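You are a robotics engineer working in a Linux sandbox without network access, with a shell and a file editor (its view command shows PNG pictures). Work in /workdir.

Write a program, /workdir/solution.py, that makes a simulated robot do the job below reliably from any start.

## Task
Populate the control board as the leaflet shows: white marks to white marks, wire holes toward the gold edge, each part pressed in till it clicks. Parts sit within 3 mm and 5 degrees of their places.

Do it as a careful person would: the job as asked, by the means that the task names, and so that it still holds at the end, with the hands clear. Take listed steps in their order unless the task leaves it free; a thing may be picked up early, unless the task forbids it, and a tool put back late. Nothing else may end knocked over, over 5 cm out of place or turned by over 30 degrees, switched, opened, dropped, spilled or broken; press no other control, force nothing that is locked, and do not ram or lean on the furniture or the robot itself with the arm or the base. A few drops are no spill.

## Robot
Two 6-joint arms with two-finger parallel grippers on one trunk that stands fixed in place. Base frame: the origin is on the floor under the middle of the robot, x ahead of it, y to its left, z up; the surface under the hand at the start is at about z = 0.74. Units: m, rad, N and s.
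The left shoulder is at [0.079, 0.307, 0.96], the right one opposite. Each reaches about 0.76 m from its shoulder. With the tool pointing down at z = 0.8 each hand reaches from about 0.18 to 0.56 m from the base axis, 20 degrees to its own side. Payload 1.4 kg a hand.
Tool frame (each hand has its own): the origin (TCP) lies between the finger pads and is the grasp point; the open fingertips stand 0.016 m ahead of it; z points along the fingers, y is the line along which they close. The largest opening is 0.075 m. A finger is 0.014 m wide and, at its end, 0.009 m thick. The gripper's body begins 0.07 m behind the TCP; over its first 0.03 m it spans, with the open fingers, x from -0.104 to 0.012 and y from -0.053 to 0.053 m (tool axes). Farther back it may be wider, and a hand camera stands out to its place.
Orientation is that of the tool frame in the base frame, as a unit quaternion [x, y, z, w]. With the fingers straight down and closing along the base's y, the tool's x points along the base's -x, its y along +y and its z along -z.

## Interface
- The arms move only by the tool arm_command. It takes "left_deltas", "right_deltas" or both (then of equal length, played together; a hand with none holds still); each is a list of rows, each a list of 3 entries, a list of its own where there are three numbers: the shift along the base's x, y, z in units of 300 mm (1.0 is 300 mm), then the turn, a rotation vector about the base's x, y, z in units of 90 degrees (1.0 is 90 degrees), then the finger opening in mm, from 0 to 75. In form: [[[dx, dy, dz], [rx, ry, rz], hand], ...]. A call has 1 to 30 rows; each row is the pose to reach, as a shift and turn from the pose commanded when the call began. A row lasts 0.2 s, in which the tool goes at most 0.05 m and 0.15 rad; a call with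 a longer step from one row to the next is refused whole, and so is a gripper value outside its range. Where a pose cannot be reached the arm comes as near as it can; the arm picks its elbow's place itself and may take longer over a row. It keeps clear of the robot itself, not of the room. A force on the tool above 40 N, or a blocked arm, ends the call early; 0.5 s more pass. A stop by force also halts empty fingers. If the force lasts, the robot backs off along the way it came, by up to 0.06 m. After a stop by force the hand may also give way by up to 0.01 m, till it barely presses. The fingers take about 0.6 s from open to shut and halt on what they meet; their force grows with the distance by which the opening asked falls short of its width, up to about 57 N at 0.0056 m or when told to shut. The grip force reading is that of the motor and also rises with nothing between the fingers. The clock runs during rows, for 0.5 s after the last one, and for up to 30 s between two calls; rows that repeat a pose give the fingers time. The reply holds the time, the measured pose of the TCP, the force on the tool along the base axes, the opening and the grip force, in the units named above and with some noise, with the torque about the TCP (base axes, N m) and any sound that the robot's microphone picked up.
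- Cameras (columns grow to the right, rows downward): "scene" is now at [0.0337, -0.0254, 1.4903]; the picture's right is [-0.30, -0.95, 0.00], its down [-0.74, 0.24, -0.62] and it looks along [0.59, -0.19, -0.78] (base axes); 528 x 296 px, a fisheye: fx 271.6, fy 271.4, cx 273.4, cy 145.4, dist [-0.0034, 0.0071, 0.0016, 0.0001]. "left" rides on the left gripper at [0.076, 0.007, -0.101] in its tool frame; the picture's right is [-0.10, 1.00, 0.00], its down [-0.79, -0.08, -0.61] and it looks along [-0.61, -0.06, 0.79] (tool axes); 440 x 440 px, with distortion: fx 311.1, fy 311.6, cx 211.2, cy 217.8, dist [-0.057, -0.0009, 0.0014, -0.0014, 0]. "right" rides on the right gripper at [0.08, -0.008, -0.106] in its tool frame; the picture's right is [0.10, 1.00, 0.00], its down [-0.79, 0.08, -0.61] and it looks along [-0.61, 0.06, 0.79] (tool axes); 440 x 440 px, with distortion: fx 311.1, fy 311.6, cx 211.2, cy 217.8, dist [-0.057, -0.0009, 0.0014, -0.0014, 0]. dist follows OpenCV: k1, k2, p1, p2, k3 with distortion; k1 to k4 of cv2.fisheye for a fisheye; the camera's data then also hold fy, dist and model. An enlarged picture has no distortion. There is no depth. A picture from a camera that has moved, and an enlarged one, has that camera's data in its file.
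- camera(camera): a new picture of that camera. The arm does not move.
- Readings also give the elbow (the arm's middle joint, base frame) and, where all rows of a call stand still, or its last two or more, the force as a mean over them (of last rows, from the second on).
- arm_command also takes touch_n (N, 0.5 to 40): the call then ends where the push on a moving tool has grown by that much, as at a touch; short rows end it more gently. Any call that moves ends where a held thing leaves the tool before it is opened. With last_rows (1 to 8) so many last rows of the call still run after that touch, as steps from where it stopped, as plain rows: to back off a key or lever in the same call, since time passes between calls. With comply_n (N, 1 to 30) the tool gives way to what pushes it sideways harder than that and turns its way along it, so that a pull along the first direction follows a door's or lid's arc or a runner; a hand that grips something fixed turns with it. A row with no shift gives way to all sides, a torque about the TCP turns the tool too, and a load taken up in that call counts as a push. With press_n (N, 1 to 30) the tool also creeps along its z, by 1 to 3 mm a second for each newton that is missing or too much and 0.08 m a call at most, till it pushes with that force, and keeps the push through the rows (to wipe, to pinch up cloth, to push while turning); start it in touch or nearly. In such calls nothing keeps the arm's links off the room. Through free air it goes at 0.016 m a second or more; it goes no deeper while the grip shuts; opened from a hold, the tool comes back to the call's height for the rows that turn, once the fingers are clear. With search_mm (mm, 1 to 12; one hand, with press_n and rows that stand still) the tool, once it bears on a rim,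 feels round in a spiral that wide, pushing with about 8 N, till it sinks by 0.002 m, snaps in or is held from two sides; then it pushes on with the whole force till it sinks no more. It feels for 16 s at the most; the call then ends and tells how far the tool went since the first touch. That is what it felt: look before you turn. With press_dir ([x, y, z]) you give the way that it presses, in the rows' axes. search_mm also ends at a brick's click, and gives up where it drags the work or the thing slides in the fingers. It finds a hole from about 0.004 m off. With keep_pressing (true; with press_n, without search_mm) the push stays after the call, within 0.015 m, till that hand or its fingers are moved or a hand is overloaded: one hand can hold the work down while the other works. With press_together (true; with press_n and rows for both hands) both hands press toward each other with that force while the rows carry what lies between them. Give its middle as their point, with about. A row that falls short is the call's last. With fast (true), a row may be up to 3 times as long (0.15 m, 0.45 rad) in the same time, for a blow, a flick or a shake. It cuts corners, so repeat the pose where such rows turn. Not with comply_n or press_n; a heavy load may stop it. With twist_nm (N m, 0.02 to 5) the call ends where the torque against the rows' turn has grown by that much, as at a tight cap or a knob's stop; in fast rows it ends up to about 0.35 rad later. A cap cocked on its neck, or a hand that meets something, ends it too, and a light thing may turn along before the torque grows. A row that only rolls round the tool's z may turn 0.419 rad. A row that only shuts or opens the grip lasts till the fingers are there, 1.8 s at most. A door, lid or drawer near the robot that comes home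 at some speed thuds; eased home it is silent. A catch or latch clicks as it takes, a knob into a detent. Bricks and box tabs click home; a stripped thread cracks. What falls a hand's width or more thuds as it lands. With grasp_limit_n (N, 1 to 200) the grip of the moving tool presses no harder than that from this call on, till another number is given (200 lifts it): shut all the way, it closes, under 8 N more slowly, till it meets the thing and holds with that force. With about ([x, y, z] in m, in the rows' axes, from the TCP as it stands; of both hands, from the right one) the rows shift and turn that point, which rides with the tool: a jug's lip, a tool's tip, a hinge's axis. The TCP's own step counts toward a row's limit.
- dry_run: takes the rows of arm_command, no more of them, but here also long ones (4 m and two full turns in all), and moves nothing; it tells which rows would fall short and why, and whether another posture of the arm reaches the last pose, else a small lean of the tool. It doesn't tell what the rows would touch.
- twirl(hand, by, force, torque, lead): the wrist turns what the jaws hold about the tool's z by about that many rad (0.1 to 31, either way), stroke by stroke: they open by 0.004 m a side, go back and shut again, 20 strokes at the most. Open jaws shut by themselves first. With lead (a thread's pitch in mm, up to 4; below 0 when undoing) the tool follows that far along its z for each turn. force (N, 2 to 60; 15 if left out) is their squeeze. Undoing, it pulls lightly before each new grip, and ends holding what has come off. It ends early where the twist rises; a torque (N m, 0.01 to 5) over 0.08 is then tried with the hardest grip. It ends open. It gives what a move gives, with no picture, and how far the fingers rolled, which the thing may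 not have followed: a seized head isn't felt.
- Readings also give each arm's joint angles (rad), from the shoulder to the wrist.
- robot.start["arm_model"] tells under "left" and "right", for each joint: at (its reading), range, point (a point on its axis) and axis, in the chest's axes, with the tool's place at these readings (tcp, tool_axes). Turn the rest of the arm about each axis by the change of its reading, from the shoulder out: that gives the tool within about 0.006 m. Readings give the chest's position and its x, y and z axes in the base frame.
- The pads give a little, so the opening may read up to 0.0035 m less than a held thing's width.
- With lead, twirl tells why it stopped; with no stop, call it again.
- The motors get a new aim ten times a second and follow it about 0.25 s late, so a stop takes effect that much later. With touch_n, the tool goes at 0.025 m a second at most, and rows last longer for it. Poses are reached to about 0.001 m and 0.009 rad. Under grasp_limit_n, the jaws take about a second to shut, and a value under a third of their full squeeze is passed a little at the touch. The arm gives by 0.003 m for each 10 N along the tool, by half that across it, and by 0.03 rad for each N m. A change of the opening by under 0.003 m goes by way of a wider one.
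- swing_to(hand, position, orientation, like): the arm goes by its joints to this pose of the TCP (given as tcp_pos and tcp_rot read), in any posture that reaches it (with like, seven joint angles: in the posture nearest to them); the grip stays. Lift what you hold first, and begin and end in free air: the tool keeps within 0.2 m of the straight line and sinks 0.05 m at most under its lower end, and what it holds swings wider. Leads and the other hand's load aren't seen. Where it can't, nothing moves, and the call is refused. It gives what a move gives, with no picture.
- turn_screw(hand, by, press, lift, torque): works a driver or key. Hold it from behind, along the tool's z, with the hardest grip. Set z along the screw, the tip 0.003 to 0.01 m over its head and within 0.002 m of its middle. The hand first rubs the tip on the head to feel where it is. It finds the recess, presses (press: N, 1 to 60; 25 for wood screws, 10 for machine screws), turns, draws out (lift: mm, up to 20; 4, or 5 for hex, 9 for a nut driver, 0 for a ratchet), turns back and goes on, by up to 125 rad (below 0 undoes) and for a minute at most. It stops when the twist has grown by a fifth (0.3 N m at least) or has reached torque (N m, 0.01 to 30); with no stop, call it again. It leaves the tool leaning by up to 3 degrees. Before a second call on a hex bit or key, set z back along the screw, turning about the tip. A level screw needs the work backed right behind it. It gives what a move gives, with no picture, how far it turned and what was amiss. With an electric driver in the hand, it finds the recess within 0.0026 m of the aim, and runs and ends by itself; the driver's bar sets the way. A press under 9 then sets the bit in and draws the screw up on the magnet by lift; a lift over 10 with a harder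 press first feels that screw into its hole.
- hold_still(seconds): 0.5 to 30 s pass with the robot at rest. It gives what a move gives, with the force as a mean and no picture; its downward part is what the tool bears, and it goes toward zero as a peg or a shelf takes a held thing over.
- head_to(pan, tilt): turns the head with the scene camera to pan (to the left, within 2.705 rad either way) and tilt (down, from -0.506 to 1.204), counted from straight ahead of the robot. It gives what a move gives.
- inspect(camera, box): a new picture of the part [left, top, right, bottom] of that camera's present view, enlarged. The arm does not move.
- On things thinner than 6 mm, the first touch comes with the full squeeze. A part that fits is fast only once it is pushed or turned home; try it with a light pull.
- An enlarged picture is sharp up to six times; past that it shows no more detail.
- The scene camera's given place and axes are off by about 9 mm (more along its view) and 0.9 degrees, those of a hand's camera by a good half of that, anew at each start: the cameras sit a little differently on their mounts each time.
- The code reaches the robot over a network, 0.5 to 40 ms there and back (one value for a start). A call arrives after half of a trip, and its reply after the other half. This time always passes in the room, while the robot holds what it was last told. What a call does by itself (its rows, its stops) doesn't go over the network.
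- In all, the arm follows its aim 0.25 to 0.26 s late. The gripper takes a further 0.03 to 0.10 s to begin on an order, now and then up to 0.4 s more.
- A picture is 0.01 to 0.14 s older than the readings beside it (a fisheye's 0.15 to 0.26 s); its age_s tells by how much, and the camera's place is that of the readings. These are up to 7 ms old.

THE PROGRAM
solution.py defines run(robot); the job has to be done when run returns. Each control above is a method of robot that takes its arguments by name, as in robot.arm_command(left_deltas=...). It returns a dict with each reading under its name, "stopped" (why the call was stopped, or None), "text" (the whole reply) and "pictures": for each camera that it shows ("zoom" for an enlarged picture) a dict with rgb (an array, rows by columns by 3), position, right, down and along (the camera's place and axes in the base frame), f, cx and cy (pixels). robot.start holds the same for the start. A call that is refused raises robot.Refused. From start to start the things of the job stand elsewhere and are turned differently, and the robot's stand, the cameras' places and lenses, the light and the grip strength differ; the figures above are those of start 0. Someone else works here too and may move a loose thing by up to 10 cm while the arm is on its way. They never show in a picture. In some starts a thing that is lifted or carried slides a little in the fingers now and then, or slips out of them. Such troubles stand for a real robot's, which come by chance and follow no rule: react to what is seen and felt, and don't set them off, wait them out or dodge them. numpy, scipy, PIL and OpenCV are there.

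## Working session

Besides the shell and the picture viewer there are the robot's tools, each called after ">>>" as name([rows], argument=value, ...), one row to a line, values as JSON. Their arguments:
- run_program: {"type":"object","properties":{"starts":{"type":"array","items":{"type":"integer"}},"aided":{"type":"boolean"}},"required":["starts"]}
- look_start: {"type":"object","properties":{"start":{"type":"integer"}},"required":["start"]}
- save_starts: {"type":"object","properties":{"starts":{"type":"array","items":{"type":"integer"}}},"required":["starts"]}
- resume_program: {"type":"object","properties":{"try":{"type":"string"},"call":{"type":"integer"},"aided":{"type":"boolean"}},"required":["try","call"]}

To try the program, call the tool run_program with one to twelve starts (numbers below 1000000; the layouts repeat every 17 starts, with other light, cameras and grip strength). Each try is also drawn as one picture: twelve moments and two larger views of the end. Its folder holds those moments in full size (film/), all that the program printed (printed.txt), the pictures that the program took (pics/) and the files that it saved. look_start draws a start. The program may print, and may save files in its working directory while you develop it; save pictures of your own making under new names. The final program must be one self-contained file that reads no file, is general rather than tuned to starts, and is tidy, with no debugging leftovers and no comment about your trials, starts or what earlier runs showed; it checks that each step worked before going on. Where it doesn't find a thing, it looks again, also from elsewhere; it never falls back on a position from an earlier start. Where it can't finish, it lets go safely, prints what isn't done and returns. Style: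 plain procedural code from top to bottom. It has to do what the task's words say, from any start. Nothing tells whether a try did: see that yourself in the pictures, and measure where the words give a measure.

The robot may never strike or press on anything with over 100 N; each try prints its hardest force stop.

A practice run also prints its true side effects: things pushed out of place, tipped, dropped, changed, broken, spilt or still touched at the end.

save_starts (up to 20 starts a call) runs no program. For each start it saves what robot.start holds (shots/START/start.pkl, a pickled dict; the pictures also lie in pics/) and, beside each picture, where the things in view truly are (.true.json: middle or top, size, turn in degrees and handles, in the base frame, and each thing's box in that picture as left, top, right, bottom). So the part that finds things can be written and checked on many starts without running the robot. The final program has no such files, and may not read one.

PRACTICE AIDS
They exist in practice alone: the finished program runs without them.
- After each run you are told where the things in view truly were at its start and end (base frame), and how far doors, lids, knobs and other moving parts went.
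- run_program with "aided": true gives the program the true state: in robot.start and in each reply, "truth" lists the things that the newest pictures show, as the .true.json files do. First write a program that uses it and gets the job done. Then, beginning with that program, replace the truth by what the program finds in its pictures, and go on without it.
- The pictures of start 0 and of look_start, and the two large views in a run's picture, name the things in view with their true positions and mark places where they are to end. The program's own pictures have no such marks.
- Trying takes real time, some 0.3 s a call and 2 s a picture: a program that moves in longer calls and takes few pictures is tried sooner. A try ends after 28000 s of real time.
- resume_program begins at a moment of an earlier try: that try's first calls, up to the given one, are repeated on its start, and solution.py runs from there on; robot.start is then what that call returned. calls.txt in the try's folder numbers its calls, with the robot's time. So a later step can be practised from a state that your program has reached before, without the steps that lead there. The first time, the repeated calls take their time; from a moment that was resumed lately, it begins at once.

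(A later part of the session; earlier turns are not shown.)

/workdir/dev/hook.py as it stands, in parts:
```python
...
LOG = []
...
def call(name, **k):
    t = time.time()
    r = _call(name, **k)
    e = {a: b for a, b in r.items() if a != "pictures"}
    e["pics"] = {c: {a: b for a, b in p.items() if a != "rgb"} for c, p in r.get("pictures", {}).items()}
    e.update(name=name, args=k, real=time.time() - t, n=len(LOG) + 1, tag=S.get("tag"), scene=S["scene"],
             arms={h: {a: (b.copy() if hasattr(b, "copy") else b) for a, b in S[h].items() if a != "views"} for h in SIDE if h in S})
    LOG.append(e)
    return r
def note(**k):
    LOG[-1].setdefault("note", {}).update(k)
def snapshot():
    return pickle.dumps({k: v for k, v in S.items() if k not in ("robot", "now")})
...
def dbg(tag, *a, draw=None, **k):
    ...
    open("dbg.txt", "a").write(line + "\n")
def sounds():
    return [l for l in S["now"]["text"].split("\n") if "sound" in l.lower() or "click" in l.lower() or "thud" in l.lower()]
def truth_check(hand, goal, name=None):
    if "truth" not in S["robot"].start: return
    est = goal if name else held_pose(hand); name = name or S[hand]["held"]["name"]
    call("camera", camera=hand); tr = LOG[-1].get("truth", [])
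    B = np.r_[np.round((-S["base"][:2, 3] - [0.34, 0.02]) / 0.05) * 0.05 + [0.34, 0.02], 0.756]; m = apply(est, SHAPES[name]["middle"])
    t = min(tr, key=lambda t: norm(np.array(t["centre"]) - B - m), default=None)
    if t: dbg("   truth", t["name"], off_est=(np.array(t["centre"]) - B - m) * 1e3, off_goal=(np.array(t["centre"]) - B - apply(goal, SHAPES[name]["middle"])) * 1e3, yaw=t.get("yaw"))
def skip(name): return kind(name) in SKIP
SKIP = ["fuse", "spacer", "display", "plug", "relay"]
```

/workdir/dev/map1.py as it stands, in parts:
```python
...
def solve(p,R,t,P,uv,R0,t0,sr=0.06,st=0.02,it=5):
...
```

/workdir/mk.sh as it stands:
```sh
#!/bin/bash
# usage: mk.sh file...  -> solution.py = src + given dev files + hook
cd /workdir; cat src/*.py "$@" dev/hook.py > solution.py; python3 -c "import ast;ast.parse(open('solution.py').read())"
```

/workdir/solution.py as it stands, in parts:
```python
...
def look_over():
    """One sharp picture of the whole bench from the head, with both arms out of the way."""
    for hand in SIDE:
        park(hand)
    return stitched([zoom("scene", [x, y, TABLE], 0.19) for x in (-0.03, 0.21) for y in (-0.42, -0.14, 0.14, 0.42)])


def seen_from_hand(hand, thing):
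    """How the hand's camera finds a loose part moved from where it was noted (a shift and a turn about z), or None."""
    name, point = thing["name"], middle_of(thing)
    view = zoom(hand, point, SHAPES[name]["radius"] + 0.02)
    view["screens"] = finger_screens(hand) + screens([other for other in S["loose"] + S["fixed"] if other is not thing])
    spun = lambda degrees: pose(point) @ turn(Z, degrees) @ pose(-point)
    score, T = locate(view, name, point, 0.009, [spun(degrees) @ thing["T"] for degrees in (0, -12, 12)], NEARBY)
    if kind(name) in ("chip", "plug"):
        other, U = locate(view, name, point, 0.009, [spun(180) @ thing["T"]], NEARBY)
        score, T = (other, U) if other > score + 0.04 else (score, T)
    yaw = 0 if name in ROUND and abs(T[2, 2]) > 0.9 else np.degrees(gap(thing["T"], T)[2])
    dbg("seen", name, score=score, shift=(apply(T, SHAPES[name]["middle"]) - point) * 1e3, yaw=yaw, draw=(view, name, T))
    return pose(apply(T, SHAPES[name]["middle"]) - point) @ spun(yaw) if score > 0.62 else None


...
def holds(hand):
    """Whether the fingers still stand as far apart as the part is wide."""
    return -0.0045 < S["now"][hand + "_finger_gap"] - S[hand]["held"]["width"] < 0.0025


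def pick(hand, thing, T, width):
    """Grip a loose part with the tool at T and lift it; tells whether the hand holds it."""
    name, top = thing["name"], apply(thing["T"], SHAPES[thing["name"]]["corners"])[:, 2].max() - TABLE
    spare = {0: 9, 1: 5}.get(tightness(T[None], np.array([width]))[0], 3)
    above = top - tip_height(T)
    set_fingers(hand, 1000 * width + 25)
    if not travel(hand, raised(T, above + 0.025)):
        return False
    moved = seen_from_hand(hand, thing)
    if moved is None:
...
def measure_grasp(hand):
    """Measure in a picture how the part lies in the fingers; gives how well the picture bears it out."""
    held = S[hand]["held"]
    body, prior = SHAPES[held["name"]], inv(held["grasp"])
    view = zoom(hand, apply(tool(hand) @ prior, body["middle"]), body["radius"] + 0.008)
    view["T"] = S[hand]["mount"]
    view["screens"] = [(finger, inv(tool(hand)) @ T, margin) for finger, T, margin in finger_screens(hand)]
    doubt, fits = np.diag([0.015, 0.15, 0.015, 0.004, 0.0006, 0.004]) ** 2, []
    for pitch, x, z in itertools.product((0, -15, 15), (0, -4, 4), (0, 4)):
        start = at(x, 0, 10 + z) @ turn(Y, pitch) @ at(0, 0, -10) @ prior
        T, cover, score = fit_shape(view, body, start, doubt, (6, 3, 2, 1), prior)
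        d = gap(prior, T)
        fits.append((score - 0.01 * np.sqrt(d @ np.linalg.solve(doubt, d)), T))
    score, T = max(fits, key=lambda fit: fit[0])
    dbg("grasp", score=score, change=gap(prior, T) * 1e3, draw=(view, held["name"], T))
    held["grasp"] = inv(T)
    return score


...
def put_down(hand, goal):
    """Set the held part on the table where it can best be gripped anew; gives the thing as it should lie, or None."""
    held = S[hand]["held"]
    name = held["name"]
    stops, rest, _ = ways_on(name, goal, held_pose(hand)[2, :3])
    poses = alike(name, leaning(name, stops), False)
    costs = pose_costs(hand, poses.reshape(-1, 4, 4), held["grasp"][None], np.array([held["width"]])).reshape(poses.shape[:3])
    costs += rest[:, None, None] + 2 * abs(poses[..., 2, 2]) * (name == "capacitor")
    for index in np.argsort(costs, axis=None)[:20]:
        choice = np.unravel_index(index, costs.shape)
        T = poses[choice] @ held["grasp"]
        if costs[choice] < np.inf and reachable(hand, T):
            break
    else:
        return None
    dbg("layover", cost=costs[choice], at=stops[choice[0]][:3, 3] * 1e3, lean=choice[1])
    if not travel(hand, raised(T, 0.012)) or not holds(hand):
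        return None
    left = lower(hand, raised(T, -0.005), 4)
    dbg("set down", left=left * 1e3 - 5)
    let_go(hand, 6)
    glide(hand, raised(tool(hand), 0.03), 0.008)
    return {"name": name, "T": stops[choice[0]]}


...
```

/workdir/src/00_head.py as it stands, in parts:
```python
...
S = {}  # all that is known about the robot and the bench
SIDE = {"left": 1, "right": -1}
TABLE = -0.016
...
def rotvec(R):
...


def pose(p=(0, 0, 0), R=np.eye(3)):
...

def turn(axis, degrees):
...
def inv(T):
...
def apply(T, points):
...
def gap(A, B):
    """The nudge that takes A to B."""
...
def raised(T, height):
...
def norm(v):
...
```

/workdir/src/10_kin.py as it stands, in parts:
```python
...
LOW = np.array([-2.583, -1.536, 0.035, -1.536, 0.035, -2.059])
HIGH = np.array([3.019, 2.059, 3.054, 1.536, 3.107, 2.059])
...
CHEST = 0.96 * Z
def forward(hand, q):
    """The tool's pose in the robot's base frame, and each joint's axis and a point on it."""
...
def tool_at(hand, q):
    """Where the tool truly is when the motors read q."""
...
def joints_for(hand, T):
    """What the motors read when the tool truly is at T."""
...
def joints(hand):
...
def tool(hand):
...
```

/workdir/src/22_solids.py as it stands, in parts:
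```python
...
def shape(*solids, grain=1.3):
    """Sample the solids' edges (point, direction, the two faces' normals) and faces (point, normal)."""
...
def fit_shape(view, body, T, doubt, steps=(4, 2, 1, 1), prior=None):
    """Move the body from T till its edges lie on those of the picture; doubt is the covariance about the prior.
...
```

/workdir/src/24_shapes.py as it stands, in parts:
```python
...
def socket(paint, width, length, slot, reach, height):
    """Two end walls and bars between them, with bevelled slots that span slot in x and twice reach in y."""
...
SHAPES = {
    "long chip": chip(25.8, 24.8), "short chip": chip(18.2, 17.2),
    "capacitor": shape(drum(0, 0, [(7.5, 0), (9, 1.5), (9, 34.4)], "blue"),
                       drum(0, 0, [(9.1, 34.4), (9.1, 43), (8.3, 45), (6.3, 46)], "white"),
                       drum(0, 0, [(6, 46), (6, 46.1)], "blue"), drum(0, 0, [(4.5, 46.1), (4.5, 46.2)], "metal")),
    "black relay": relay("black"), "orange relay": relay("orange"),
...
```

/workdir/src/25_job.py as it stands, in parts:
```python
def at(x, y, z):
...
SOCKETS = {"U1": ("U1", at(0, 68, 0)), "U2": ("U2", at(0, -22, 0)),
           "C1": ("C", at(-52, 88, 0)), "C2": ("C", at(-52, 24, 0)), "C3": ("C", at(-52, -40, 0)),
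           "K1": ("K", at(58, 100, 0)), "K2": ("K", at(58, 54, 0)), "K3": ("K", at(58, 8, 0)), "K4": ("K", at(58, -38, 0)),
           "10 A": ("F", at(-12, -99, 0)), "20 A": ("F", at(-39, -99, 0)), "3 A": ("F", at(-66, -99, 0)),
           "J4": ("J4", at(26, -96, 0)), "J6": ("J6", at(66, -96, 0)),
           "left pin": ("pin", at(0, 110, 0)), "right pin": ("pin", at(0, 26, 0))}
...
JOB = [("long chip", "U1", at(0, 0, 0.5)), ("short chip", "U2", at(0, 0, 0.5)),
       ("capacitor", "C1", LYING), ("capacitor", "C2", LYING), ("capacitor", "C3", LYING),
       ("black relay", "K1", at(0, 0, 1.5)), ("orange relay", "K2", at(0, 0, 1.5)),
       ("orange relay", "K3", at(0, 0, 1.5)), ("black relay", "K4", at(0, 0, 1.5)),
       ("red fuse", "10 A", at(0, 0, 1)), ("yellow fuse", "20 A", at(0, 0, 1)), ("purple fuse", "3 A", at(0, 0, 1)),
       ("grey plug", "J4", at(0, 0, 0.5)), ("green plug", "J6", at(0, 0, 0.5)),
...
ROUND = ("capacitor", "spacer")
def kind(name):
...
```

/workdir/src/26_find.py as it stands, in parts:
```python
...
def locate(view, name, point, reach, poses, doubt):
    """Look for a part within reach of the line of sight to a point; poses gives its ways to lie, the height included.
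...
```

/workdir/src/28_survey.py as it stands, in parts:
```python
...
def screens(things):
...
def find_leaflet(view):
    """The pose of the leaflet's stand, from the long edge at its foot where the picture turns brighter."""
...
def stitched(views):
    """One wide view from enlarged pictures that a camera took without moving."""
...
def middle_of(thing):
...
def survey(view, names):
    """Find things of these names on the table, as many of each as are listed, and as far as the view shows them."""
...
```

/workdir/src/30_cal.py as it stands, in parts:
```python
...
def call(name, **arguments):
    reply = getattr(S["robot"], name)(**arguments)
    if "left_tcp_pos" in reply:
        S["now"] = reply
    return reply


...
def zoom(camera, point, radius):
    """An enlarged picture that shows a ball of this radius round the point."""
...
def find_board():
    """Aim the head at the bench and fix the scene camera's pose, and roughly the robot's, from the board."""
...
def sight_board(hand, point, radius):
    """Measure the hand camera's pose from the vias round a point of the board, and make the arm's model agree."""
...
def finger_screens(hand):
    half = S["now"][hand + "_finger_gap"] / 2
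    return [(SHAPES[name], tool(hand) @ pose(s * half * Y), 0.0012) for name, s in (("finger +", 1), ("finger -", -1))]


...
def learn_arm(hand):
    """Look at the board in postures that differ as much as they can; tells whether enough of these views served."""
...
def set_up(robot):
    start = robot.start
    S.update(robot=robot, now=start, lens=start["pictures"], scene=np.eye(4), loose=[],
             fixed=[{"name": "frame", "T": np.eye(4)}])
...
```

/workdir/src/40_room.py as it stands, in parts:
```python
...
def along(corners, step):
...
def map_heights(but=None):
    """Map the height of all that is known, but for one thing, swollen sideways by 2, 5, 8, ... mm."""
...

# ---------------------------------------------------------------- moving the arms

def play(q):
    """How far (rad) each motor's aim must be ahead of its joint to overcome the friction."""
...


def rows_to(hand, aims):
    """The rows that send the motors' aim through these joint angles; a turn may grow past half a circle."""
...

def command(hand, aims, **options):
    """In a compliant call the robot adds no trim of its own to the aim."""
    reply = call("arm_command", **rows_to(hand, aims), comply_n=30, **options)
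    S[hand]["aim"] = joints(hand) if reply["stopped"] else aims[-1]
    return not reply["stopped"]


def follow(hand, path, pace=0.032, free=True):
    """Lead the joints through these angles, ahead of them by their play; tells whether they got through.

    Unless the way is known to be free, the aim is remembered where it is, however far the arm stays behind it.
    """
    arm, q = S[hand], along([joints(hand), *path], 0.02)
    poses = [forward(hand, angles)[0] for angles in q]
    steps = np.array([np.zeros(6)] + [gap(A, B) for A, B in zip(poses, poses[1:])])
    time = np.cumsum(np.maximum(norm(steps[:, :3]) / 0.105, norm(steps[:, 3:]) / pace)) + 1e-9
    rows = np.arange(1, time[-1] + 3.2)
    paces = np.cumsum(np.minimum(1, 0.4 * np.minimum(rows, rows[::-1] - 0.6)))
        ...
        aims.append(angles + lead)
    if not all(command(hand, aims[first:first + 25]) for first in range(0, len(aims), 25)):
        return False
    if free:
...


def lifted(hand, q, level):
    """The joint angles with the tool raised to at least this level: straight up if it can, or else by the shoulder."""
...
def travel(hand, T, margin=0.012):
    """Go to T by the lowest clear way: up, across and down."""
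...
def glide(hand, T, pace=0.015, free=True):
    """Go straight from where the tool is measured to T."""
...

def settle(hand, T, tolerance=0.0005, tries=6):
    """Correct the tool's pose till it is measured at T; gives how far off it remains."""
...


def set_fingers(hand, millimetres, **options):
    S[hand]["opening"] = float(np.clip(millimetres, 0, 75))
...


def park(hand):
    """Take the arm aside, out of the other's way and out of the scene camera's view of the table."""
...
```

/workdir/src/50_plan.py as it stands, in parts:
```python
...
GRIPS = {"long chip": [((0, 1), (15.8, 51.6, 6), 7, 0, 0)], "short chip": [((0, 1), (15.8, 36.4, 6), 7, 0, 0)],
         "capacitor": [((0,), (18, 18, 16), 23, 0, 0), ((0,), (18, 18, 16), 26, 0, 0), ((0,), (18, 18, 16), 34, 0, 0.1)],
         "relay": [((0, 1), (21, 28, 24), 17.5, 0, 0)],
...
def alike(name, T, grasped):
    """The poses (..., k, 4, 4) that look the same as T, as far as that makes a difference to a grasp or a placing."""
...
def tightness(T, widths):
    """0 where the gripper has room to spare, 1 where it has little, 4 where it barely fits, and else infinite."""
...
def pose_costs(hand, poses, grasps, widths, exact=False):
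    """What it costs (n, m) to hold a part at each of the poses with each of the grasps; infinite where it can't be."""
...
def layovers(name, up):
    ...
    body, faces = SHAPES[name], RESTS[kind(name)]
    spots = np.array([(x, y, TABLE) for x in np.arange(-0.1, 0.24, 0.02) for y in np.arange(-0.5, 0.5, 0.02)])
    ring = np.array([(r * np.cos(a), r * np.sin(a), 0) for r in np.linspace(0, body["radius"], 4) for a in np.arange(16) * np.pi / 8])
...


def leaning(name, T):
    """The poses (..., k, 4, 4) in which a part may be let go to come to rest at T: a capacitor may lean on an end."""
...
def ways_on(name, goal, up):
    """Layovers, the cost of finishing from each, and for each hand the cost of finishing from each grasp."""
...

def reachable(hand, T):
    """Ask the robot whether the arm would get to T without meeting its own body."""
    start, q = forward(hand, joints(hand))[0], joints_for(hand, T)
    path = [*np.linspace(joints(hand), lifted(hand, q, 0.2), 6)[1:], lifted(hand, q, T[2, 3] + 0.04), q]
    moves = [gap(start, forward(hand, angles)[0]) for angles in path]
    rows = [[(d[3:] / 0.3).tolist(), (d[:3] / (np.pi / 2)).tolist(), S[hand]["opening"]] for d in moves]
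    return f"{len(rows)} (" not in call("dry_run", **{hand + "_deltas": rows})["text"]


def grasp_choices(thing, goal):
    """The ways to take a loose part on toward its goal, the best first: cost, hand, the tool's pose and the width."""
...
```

View /workdir/runs/020_start6/film.png

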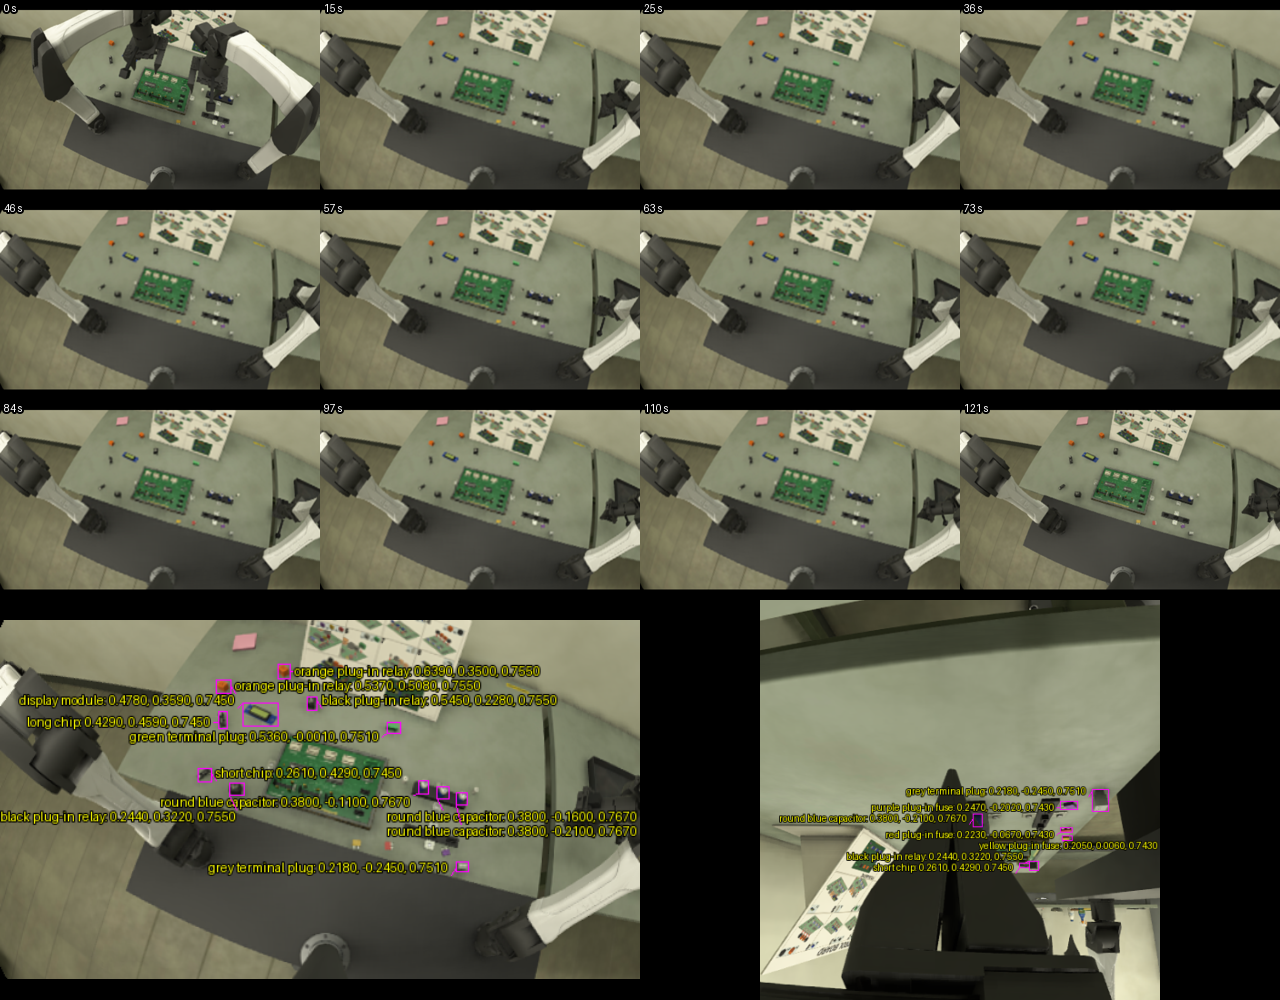

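```bash
cd /workdir; python3 - <<'E'
p='src/40_room.py'; s=open(p).read()
a=s.index('def command'); b=s.index('def follow')
s=s[:a]+'''def command(hand, aims, **options):
    """Send the aim on its way; in a compliant call the robot adds no trim of its own. Tells whether it got through."""
    arm, rows = S[hand], []
    aims = np.clip(aims, LOW + 0.005, HIGH - 0.005)
    for a, b in zip([arm["aim"], *aims], aims):
        step = gap(forward(hand, a)[0], forward(hand, b)[0])
        rows += list(np.linspace(a, b, 2 + int(max(norm(step[:3]) / 0.135, norm(step[3:]) / 0.044)))[1:])
    for first in range(0, len(rows), 25):
        reply = call("arm_command", **rows_to(hand, rows[first:first + 25]), comply_n=30, **options)
        if reply["stopped"] or "out of reach" in reply["text"]:
            arm["aim"] = joints(hand)
            return False
        arm["aim"] = rows[first:first + 25][-1]
    return True


'''+s[b:]
s=s.replace('''    arm, q = S[hand], along([joints(hand), *path], 0.02)
''','''    if not np.isfinite(path).all():
        return False
    arm, q = S[hand], along([joints(hand), *path], 0.02)
''')
s=s.replace('''    if not all(command(hand, aims[first:first + 25]) for first in range(0, len(aims), 25)):
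''','''    if not command(hand, aims):
''')
a=s.index('def settle'); b=s.index('def set_fingers')
s=s[:a]+'''def settle(hand, T, across=0.0007, upright=0.0015, tries=8):
    """Go to T, and try again while the tool is measured too far off it."""
    for ease in 1 + 0.08 * np.arange(tries):
        glide(hand, T)
        miss = gap(tool(hand), T) / ease
        if norm(miss[3:5]) < across and abs(miss[5]) < upright and norm(miss[:3]) < 0.02:
            return


def rise(hand, height):
    level = tool(hand)[2, 3] + height
    for _ in range(3):
        if tool(hand)[2, 3] < level - 0.006:
            glide(hand, tool_at(hand, lifted(hand, joints(hand), level)), 0.01)


def strain(hand, point, force):
    """How far (rad) the motors' aim must be ahead of the joints for the tool to push at this point with this force."""
    _, axes, points = forward(hand, joints(hand))
    return np.cross(axes, apply(inv(S[hand]["base"]), point) - points) @ force / STIFFNESS


'''+s[b:]
s=s.replace('''def play(q):''','''STIFFNESS = np.array([80, 80, 80, 10, 10, 10])  # N m per rad


def play(q):''')
s=s.replace("# ---------------------------------------------------------------- moving the arms\n\nSTIFF","# ---------------------------------------------------------------- moving the arms\n\nSTIFF")
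open(p,'w').write(s)

p='src/50_plan.py'; s=open(p).read()
a=s.index('def reachable'); b=s.index('def grasp_choices')
s=s[:a]+'''def reachable(hand, T):
    """Ask the robot whether the arm would get to T without meeting its own body."""
    q = joints_for(hand, T)
    path = [*np.linspace(joints(hand), lifted(hand, q, 0.2), 12)[1:], lifted(hand, q, T[2, 3] + 0.04), q]
    return f"{len(path)} (" not in call("dry_run", **rows_to(hand, path))["text"]


'''+s[b:]
s=s.replace("for y in np.arange(-0.5, 0.5, 0.02)","for y in np.arange(-0.44, 0.45, 0.02)")
open(p,'w').write(s)

p='src/30_cal.py'; s=open(p).read()
s=s.replace('''        S["now"] = reply
    return reply''','''        S["now"] = reply
    S["clicks"] += any(word in str(reply.get("heard")) for word in ("snap", "click"))
    return reply''')
s=s.replace('scene=np.eye(4), loose=[],','scene=np.eye(4), clicks=0, loose=[],')
open(p,'w').write(s)
E
cat > src/60_pick.py <<'E'


# ---------------------------------------------------------------- taking a part

NEARBY = np.diag([0.008, 0.008, 0.1, 0.003, 0.003, 0.0008]) ** 2


def look_over():
    """One sharp picture of the whole bench from the head, with both arms out of the way."""
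    for hand in SIDE:
        park(hand)
    return stitched([zoom("scene", [x, y, TABLE], 0.19) for x in (-0.03, 0.21) for y in (-0.42, -0.14, 0.14, 0.42)])


def look_again():
    """Find all parts that aren't seated yet anew."""
    view, S["loose"] = look_over(), []
    S["loose"] = survey(view, [step[0] for step in S["steps"]])
    dbg("survey", [(t["name"], round(float(t["score"]), 2)) for t in S["loose"]])
    map_heights()


def seen_from_hand(hand, thing):
    """How the hand's camera finds a loose part moved from where it was noted (a shift and a turn about z), or None."""
    name, point = thing["name"], middle_of(thing)
    view = zoom(hand, point, SHAPES[name]["radius"] + 0.026)
    view["screens"] = finger_screens(hand) + screens([other for other in S["loose"] + S["fixed"] if other is not thing])
    spun = lambda degrees: pose(point) @ turn(Z, degrees) @ pose(-point)
    score, T = locate(view, name, point, 0.016, [spun(degrees) @ thing["T"] for degrees in (0, -12, 12)], NEARBY)
    if kind(name) in ("chip", "plug"):
        other, U = locate(view, name, point, 0.016, [spun(180) @ thing["T"]], NEARBY)
        score, T = (other, U) if other > score + 0.04 else (score, T)
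    yaw = 0 if name in ROUND and abs(T[2, 2]) > 0.9 else np.degrees(gap(thing["T"], T)[2])
    dbg("seen", name, score=score, shift=(apply(T, SHAPES[name]["middle"]) - point) * 1e3, yaw=yaw, draw=(view, name, T))
    return pose(apply(T, SHAPES[name]["middle"]) - point) @ spun(yaw) if score > 0.62 else None


def tip_height(T):
    return apply(T, [[-0.0075, 0, 0.0155], [0.0065, 0, 0.0155]])[:, 2].min() - TABLE


def holds(hand):
    """Whether the fingers still stand as far apart as the part is wide."""
    held = S[hand]["held"]
    return bool(held) and -0.0045 < S["now"][hand + "_finger_gap"] - held["width"] < 0.0025


def held_pose(hand):
    return tool(hand) @ inv(S[hand]["held"]["grasp"])


def let_go(hand, spare=6):
    set_fingers(hand, 1000 * S["now"][hand + "_finger_gap"] + spare)
    S[hand]["held"] = None


def approach(hand, thing, T, width):
    """Hover over a loose part and look at it; gives its move from where it was noted, or None if the plan is void."""
    top = apply(thing["T"], SHAPES[thing["name"]]["corners"])[:, 2].max() - TABLE
    set_fingers(hand, 1000 * width + 25)
    if not travel(hand, raised(T, top - tip_height(T) + 0.025)):
        return None
    moved = seen_from_hand(hand, thing)
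    if moved is None:
        rise(hand, 0.03)
        look_again()
    elif norm(apply(moved, middle_of(thing)) - middle_of(thing)) > 0.009 or norm(rotvec(moved[:3, :3])) > 0.2:
        thing["T"] = raised(moved @ thing["T"], thing["T"][2, 3] - (moved @ thing["T"])[2, 3])
        return None
    return moved


def pick(hand, thing, T, width):
    """Grip a loose part with the tool at T and lift it; tells whether the hand holds it."""
    name, body = thing["name"], SHAPES[thing["name"]]
    spare = {0: 10, 1: 6}.get(tightness(T[None], np.array([width]))[0], 4)
    above, height = apply(thing["T"], body["corners"])[:, 2].max() - TABLE - tip_height(T), tip_height(T)
    moved = approach(hand, thing, T, width)
    if moved is None:
        return False
    spot, T = moved @ thing["T"], moved @ T
    S[hand]["opening"] = min(75, 1000 * width + spare)
    settle(hand, raised(T, above + 0.004), 0.0002 * spare, 0.002, 5)
    on_table = height < 0.0025
    glide(hand, raised(T, -(height + 0.002) * on_table), 0.008)
    dbg("down", miss=gap(T, tool(hand)) * 1e3, height=height * 1e3, spare=spare)
    if tool(hand)[2, 3] - T[2, 3] < 0.004:
        miss = gap(tool(hand), T)
        if on_table:
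            spot = raised(spot, -miss[5] + height)
        elif abs(miss[5]) > 0.0012 or norm(miss[3:5]) > 0.002:
            settle(hand, T, 0.002, 0.0012, 2)
            dbg("down again", miss=gap(T, tool(hand)) * 1e3)
        set_fingers(hand, 0, grasp_limit_n=200)
        grasp = inv(spot) @ tool(hand)
        middle = grasp[:3, 3] - grasp[:3, 1] * (grasp[:3, 1] @ (grasp[:3, 3] - body["middle"]))
        S[hand]["held"] = {"name": name, "grasp": pose(middle, (inv(spot) @ T)[:3, :3]), "width": width}
        dbg("shut", gap=S["now"][hand + "_finger_gap"] * 1e3, width=width * 1e3)
        if not holds(hand):
            S[hand]["held"] = None
            set_fingers(hand, 1000 * width + spare)
    rise(hand, above + 0.012)
    return holds(hand)


def measure_grasp(hand):
    """Measure in a picture how the part lies in the fingers; gives how well the picture bears it out."""
    held = S[hand]["held"]
    body, prior = SHAPES[held["name"]], inv(held["grasp"])
    view = zoom(hand, apply(tool(hand) @ prior, body["middle"]), body["radius"] + 0.008)
    view["T"] = S[hand]["mount"]
    view["screens"] = [(finger, inv(tool(hand)) @ T, margin) for finger, T, margin in finger_screens(hand)]
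    doubt, fits = np.diag([0.015, 0.15, 0.015, 0.004, 0.0006, 0.004]) ** 2, []
    for pitch, x, z in itertools.product((0, -15, 15), (0, -4, 4), (0, 4)):
        start = at(x, 0, 10 + z) @ turn(Y, pitch) @ at(0, 0, -10) @ prior
        T, cover, score = fit_shape(view, body, start, doubt, (6, 3, 2, 1), prior)
        d = gap(prior, T)
        fits.append((score - 0.01 * np.sqrt(d @ np.linalg.solve(doubt, d)), T))
    score, T = max(fits, key=lambda fit: fit[0])
    dbg("grasp", score=score, change=np.r_[gap(prior, T)[:3], apply(T, body["middle"]) - apply(prior, body["middle"])] * 1e3, draw=(view, held["name"], T))
    note(prior=prior, fitted=T, part=held["name"])
    held["grasp"] = inv(T)
    return score


def put_down(hand, goal):
    """Set the held part on the table where it can best be gripped anew; tells whether that worked."""
    held = S[hand]["held"]
    name = held["name"]
    stops, rest, _ = ways_on(name, goal, held_pose(hand)[2, :3])
    poses = alike(name, leaning(name, stops), False)
    costs = pose_costs(hand, poses.reshape(-1, 4, 4), held["grasp"][None], np.array([held["width"]])).reshape(poses.shape[:3])
    costs += np.minimum(rest, 50)[:, None, None] + 2 * abs(poses[..., 2, 2]) * (name == "capacitor")
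    for index in np.argsort(costs, axis=None)[:20]:
        choice = np.unravel_index(index, costs.shape)
        T = poses[choice] @ held["grasp"]
        if costs[choice] < np.inf and reachable(hand, T):
            break
    else:
        return False
    dbg("layover", cost=costs[choice], at=stops[choice[0]][:3, 3] * 1e3, lean=choice[1])
    if not travel(hand, raised(T, 0.012)) or not holds(hand):
        return False
    glide(hand, raised(T, -0.002), 0.006)
    dbg("set down", miss=gap(T, tool(hand)) * 1e3)
    let_go(hand, 8)
    rise(hand, 0.035)
    S["loose"].append({"name": name, "T": stops[choice[0]]})
    return True
E
cat > src/70_seat.py <<'E'


# ---------------------------------------------------------------- seating a part

def entry_height(name):
    """How far over its seat a part is clear of its socket."""
    return 0.0145 if name == "capacitor" else 0.0055 if kind(name) in ("chip", "relay") else 0.0075


def seating_pose(hand, goal):
    """The goal as it suits the held part best, or None if it can't be seated from this grasp."""
    held = S[hand]["held"]
    poses = alike(held["name"], goal, False)
    if held["name"] in ROUND:
        twist = np.degrees(np.arctan2(held["grasp"][1, 1], held["grasp"][0, 1]))
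        poses = poses @ turn(Z, -twist)
    for lenience in (0, 0.002, 0.004):
        costs = pose_costs(hand, raised(poses, lenience), held["grasp"][None], np.array([held["width"]]), True)[:, 0]
        if costs.min() < np.inf:
            return poses[costs.argmin()]
    return None


def press(hand, T, point):
    """Push straight down at the point, ever harder, while the tool sinks toward T; tells whether something clicked."""
    arm, clicks = S[hand], S["clicks"]
    lead = arm["aim"] - joints_for(hand, arm["bound"])
    for force in (5, 12, 20, 30):
        level = max(0, tool(hand)[2, 3] - T[2, 3] - 0.003)
        aim = joints_for(hand, raised(T, level)) + lead + strain(hand, point, -force * Z)
        pushed = command(hand, [*np.linspace(arm["aim"], aim, 4)[1:], aim])
        dbg("pressed", force=force, miss=gap(T, tool(hand)) * 1e3, felt=np.array(S["now"][hand + "_ft_force"]), sound=sounds())
        if S["clicks"] > clicks or not pushed:
            break
    command(hand, np.linspace(arm["aim"], joints(hand), 4)[1:])
    dbg("eased", miss=gap(T, tool(hand)) * 1e3, felt=np.array(S["now"][hand + "_ft_force"]), sound=sounds())
    return S["clicks"] > clicks


def seat(hand, goal):
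    """Press the held part into its socket and leave it there; tells whether it clicked."""
    held = S[hand]["held"]
    name = held["name"]
    entry, middle = entry_height(name), apply(goal, SHAPES[name]["middle"])
    travel(hand, raised(goal @ held["grasp"], entry + 0.008))
    for _ in range(4):
        if not holds(hand):
            return False
        dbg("board", ok=sight_board(hand, middle * [0.8, 0.8, 0], 0.06))
        measure_grasp(hand)
        truth_check(hand, goal)
        place = seating_pose(hand, goal)
        if place is None:
            return False
        T = place @ held["grasp"]
        settle(hand, raised(T, entry + 0.002))
        dbg("settled", miss=gap(raised(T, entry + 0.002), tool(hand)) * 1e3, tilt=np.degrees(np.arctan2(T[2, 0], -T[2, 2])))
        truth_check(hand, goal)
        S[hand]["bound"] = raised(T, entry - 0.004)
        glide(hand, S[hand]["bound"], 0.004, free=False)
        dbg("entered", miss=gap(T, tool(hand)) * 1e3, sound=sounds())
        truth_check(hand, goal)
        if press(hand, T, middle):
            let_go(hand)
            rise(hand, 0.035)
            truth_check(hand, goal, name)
            return True
        truth_check(hand, goal)
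        rise(hand, entry + 0.01)
    return False
E
cat > src/80_run.py <<'E'


# ---------------------------------------------------------------- the job

def prepare(robot):
    """Find the board and all that is on the bench, and calibrate both arms; tells whether that worked."""
    set_up(robot)
    S["steps"] = list(JOB)
    for hand in SIDE:
        park(hand)
    S["base"] = find_board()
    if S["base"] is None:
        return False
    for hand in SIDE:
        S[hand]["base"] = S["base"]
    view = look_over()
    leaflet = find_leaflet(view)
    S["fixed"] += [{"name": "leaflet", "T": leaflet}] * (leaflet is not None)
    S["fixed"] += survey(view, ["capacitor rack", "fuse rack"])
    S["loose"] = survey(view, [step[0] for step in JOB])
    map_heights()
    for hand in SIDE:
        if not learn_arm(hand):
            return False
        park(hand)
        dbg("learnt", hand, n=len(S[hand]["views"]), fit=S[hand]["fit"] * 1e3)
    S["base"] = pose(np.mean([apply(S[hand]["base"], CHEST) for hand in SIDE], 0) - CHEST)
    return True


def take(name, goal, failed):
    """Pick up the part of this name that is easiest to bring to the goal; gives the hand that holds it, or None."""
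    choices = [(cost + 2 * sum(norm(gap(T, other) * [1, 1, 1, 30, 30, 30]) < 0.35 for other in failed), hand, T, width, thing)
               for thing in S["loose"] if thing["name"] == name for cost, hand, T, width in grasp_choices(thing, goal)]
    for cost, hand, T, width, thing in sorted(choices, key=lambda choice: choice[0]):
        if reachable(hand, T):
            break
    else:
        dbg("no choice", len(choices))
        map_heights()
        look_again()
        return None
    dbg("choice", hand, cost=cost, tilt=np.degrees(np.arctan2(T[2, 0], -T[2, 2])), width=width * 1e3, at=middle_of(thing) * 1e3)
    map_heights()
    park("left" if hand == "right" else "right")
    map_heights(but=thing)
    noted = thing["T"]
    if pick(hand, thing, T, width):
        S["loose"] = [other for other in S["loose"] if other is not thing]
        return hand
    S[hand]["held"] = None
    failed += [T] * (thing["T"] is noted)
    return None


def place(name, goal):
    """Bring a part of this name to the goal, setting it down and gripping it anew as often as that takes."""
    failed = []
    for _ in range(8):
        hand = take(name, goal, failed)
        if hand is None:
            continue
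        if seating_pose(hand, goal) is not None and seat(hand, seating_pose(hand, goal)):
            return True
        if holds(hand) and not put_down(hand, goal) and holds(hand):
            return False
        if S[hand]["held"]:
            dbg("LOST")
            let_go(hand)
            look_again()
    return False


def run(robot):
    if not prepare(robot):
        print("Not done: the board could not be seen well enough to work on it.")
        return
    for step in JOB:
        name, socket_name, position = step
        goal = SOCKETS[socket_name][1] @ position
        dbg("=====", name)
        if skip(name):
            continue
        if place(name, goal):
            S["fixed"].append({"name": name, "T": goal})
            S["steps"] = [other for other in S["steps"] if other is not step]
        else:
            print("Not done:", name)
            if any(S[hand]["held"] for hand in SIDE):
                return
    map_heights()
    for hand in SIDE:
        park(hand)
E
python3 - <<'E'
p='/workdir/dev/hook.py'; s=open(p).read()
a=s.index('def sounds'); b=s.index('def truth_check')
s=s[:a]+'def sounds():\n    return S["now"].get("heard"), S["now"]["stopped"]\n'+s[b:]
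s=s.replace('''    call("camera", camera=hand); tr = LOG[-1].get("truth", [])''','''    call("camera", camera=hand); tr = LOG[-1].get("truth", [])''')
s=s.replace('yaw=t.get("yaw"))','yaw=t.get("yaw"), tilt=t.get("tilt"))')
s=s.replace('SKIP = ["fuse", "spacer", "display", "plug", "relay"]','SKIP = ["fuse"]')
s=s.replace('''    LOG.append(e)
''','''    LOG.append(e)
    if e.get("heard") or e.get("stopped") or "out of reach" in e.get("text", ""): dbg("      !", e.get("heard"), e.get("stopped"), [l for l in e["text"].split("\\n") if "out of reach" in l])
    if len(LOG) % 100 == 0: pickle.dump({"log": LOG}, open("log.pkl", "wb"))
''')
open(p,'w').write(s)
E
./mk.sh
```

```text
(no output)
```

>>> run_program(starts=[7,11,0,3], aided=true)

```text
start 7: the program ran to its end; ended at 5472 s after 5033 calls; force stops 0; side effects: cb terminal0 is still touched; picture: runs/021_start7/film.png
truly, at the start (base frame, m): long chip middle [0.458, 0.326, 0.745], turned -180.0 degrees; short chip middle [0.536, 0.28, 0.745], turned 95.0 degrees; round blue capacitor middle [0.48, -0.26, 0.767], turned -144.0 degrees; round blue capacitor middle [0.48, -0.31, 0.767], turned -144.0 degrees; round blue capacitor middle [0.48, -0.36, 0.767], turned -144.0 degrees; orange plug-in relay middle [0.323, 0.016, 0.755], turned -62.0 degrees; orange plug-in relay middle [0.634, -0.124, 0.755], turned 95.0 degrees; black plug-in relay middle [0.392, 0.227, 0.755], turned -178.0 degrees; yellow plug-in fuse middle [0.429, -0.23, 0.743], turned 110.0 degrees; purple plug-in fuse middle [0.574, -0.1, 0.743], turned 107.0 degrees; green terminal plug middle [0.576, -0.337, 0.751], turned -158.0 degrees; display module middle [0.601, 0.038, 0.745], turned -68.0 degrees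; control board middle [0.44, -0.03, 0.763], turned -90.0 degrees
truly, at the end (base frame, m): long chip middle [0.374, -0.014, 0.767], turned -75.0 degrees; short chip middle [0.396, -0.102, 0.767], turned -76.0 degrees; round blue capacitor middle [0.48, -0.26, 0.767], turned -144.0 degrees; round blue capacitor middle [0.305, -0.279, 0.749], turned 50.0 degrees; black plug-in relay middle [0.325, -0.241, 0.754], turned -82.0 degrees; orange plug-in relay middle [0.538, -0.231, 0.755], turned 90.0 degrees; black plug-in relay middle [0.414, -0.45, 0.755], turned -91.0 degrees; red plug-in fuse middle [0.626, -0.223, 0.743], turned 78.0 degrees; purple plug-in fuse middle [0.574, -0.1, 0.743], turned 107.0 degrees; green terminal plug middle [0.507, -0.128, 0.785], turned -90.0 degrees; grey terminal plug middle [0.343, 0.19, 0.751], turned -30.0 degrees; white spacer middle [0.625, -0.311, 0.754], turned -178.0 degrees; white spacer middle [0.588, -0.189, 0.754], turned 123.0 degrees; display module middle [0.601, 0.038, 0.745], turned -68.0 degrees; control board middle [0.391, -0.08, 0.768], turned -76.0 degrees; leaflet middle [0.814, 0.002, 0.873], turned -86.0 degrees
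Not done: capacitor
Not done: capacitor
Not done: capacitor
Not done: black relay
Not done: orange relay
Not done: orange relay
Not done: black relay
Not done: grey plug
Not done: green plug

start 11: the program ran to its end; ended at 1753 s after 1554 calls; force stops 0; side effects: none; picture: runs/021_start11/film.png
truly, at the start (base frame, m): long chip middle [0.268, 0.201, 0.745], turned 104.0 degrees; short chip middle [0.28, 0.27, 0.745], turned -79.0 degrees; round blue capacitor middle [0.38, -0.21, 0.767], turned -144.0 degrees; round blue capacitor middle [0.38, -0.26, 0.767], turned -144.0 degrees; round blue capacitor middle [0.38, -0.31, 0.767], turned -144.0 degrees; black plug-in relay middle [0.344, 0.378, 0.755], turned -21.0 degrees; orange plug-in relay middle [0.317, 0.432, 0.755], turned -5.0 degrees; orange plug-in relay middle [0.574, 0.266, 0.755], turned -5.0 degrees; black plug-in relay middle [0.338, 0.3, 0.755], turned 179.0 degrees; red plug-in fuse middle [0.437, -0.364, 0.743], turned -27.0 degrees; yellow plug-in fuse middle [0.484, -0.01, 0.743], turned -8.0 degrees; purple plug-in fuse middle [0.537, -0.075, 0.743], turned 175.0 degrees; green terminal plug middle [0.228, -0.171, 0.751], turned -165.0 degrees; grey terminal plug middle [0.53, -0.241, 0.751], turned -9.0 degrees; white spacer middle [0.547, 0.076, 0.754], turned -113.0 degrees; white spacer middle [0.383, 0.216, 0.754], turned -28.0 degrees
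truly, at the end (base frame, m): long chip middle [0.34, 0.079, 0.763], turned -90.0 degrees; short chip middle [0.34, -0.011, 0.765], turned -90.0 degrees; round blue capacitor middle [0.288, 0.034, 0.769], turned -90.0 degrees; round blue capacitor middle [0.288, -0.03, 0.77], turned -90.0 degrees; round blue capacitor middle [0.288, 0.098, 0.767], turned -90.0 degrees; black plug-in relay middle [0.344, 0.378, 0.755], turned -21.0 degrees; orange plug-in relay middle [0.398, 0.065, 0.773], turned -90.0 degrees; orange plug-in relay middle [0.398, 0.019, 0.774], turned -90.0 degrees; black plug-in relay middle [0.398, -0.027, 0.775], turned -90.0 degrees; yellow plug-in fuse middle [0.484, -0.01, 0.743], turned -8.0 degrees; purple plug-in fuse middle [0.537, -0.075, 0.743], turned 175.0 degrees; green terminal plug middle [0.406, -0.085, 0.772], turned -90.0 degrees; grey terminal plug middle [0.366, -0.085, 0.772], turned -90.0 degrees; white spacer middle [0.34, 0.037, 0.772], turned -68.0 degrees; white spacer middle [0.34, 0.121, 0.77], turned 168.0 degrees; display module middle [0.34, 0.079, 0.784], turned -90.0 degrees
Not done: black relay

start 0: the program ran to its end; ended at 730 s after 528 calls; force stops 0; side effects: none; picture: runs/021_start0/film.png
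truly, at the start (base frame, m): long chip middle [0.458, 0.138, 0.745], turned -133.0 degrees; short chip middle [0.516, 0.279, 0.745], turned 51.0 degrees; round blue capacitor middle [0.43, -0.26, 0.767], turned -144.0 degrees; round blue capacitor middle [0.43, -0.31, 0.767], turned -144.0 degrees; round blue capacitor middle [0.43, -0.36, 0.767], turned -144.0 degrees; black plug-in relay middle [0.598, 0.236, 0.755], turned 19.0 degrees; orange plug-in relay middle [0.397, 0.422, 0.755], turned -130.0 degrees; orange plug-in relay middle [0.551, 0.113, 0.755], turned -134.0 degrees; black plug-in relay middle [0.273, 0.051, 0.755], turned -54.0 degrees; red plug-in fuse middle [0.354, -0.254, 0.743], turned -169.0 degrees; yellow plug-in fuse middle [0.279, -0.006, 0.743], turned -101.0 degrees; purple plug-in fuse middle [0.277, -0.253, 0.743], turned -62.0 degrees; green terminal plug middle [0.371, -0.435, 0.751], turned -12.0 degrees; grey terminal plug middle [0.556, -0.238, 0.751], turned -143.0 degrees; white spacer middle [0.35, -0.214, 0.754], turned -135.0 degrees; display module middle [0.421, 0.218, 0.745], turned 164.0 degrees
truly, at the end (base frame, m): long chip middle [0.39, 0.038, 0.763], turned -90.0 degrees; short chip middle [0.39, -0.053, 0.763], turned -90.0 degrees; round blue capacitor middle [0.338, -0.007, 0.767], turned -90.0 degrees; round blue capacitor middle [0.338, -0.071, 0.766], turned -90.0 degrees; round blue capacitor middle [0.338, 0.057, 0.767], turned -90.0 degrees; black plug-in relay middle [0.448, -0.068, 0.772], turned -91.0 degrees; orange plug-in relay middle [0.447, 0.024, 0.772], turned 90.0 degrees; orange plug-in relay middle [0.447, -0.023, 0.772], turned -90.0 degrees; black plug-in relay middle [0.447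, 0.07, 0.772], turned 90.0 degrees; green terminal plug middle [0.456, -0.126, 0.768], turned -90.0 degrees; grey terminal plug middle [0.416, -0.126, 0.768], turned -90.0 degrees; white spacer middle [0.39, -0.004, 0.77], turned -148.0 degrees; white spacer middle [0.39, 0.08, 0.77], turned -46.0 degrees; display module middle [0.39, 0.037, 0.783], turned 90.0 degrees

start 3: the program ran to its end; ended at 697 s after 584 calls; force stops 0; side effects: cb spacer0 is still touched; picture: runs/021_start3/film.png
truly, at the start (base frame, m): long chip middle [0.348, 0.223, 0.745], turned -39.0 degrees; short chip middle [0.349, 0.393, 0.745], turned 177.0 degrees; round blue capacitor middle [0.48, -0.21, 0.767], turned -144.0 degrees; round blue capacitor middle [0.48, -0.26, 0.767], turned -144.0 degrees; round blue capacitor middle [0.48, -0.31, 0.767], turned -144.0 degrees; black plug-in relay middle [0.662, 0.138, 0.755], turned 72.0 degrees; orange plug-in relay middle [0.52, 0.28, 0.755], turned 111.0 degrees; orange plug-in relay middle [0.583, 0.123, 0.755], turned 120.0 degrees; black plug-in relay middle [0.602, -0.048, 0.755], turned 1.0 degrees; red plug-in fuse middle [0.411, -0.413, 0.743], turned -173.0 degrees; yellow plug-in fuse middle [0.427, -0.175, 0.743], turned -98.0 degrees; purple plug-in fuse middle [0.349, -0.429, 0.743], turned -151.0 degrees; green terminal plug middle [0.64, -0.22, 0.751], turned 95.0 degrees; white spacer middle [0.65, -0.153, 0.754], turned -93.0 degrees; white spacer middle [0.519, -0.165, 0.754], turned -106.0 degrees; display module middle [0.559, 0.433, 0.745], turned -55.0 degrees
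truly, at the end (base frame, m): long chip middle [0.44, 0.087, 0.762], turned -90.0 degrees; short chip middle [0.44, -0.003, 0.761], turned -90.0 degrees; round blue capacitor middle [0.388, 0.043, 0.767], turned -90.0 degrees; round blue capacitor middle [0.388, -0.021, 0.766], turned -90.0 degrees; round blue capacitor middle [0.388, 0.107, 0.767], turned -90.0 degrees; black plug-in relay middle [0.497, 0.119, 0.772], turned 91.0 degrees; orange plug-in relay middle [0.498, 0.074, 0.772], turned 90.0 degrees; orange plug-in relay middle [0.497, 0.027, 0.772], turned 91.0 degrees; black plug-in relay middle [0.497, -0.018, 0.772], turned -89.0 degrees; red plug-in fuse middle [0.411, -0.413, 0.743], turned -173.0 degrees; yellow plug-in fuse middle [0.427, -0.175, 0.743], turned -98.0 degrees; purple plug-in fuse middle [0.349, -0.429, 0.743], turned -151.0 degrees; green terminal plug middle [0.506, -0.077, 0.768], turned -90.0 degrees; grey terminal plug middle [0.466, -0.076, 0.768], turned -90.0 degrees; white spacer middle [0.433, 0.041, 0.789], turned -65.0 degrees; white spacer middle [0.44, 0.13, 0.77], turned -46.0 degrees
Not done: spacer
```

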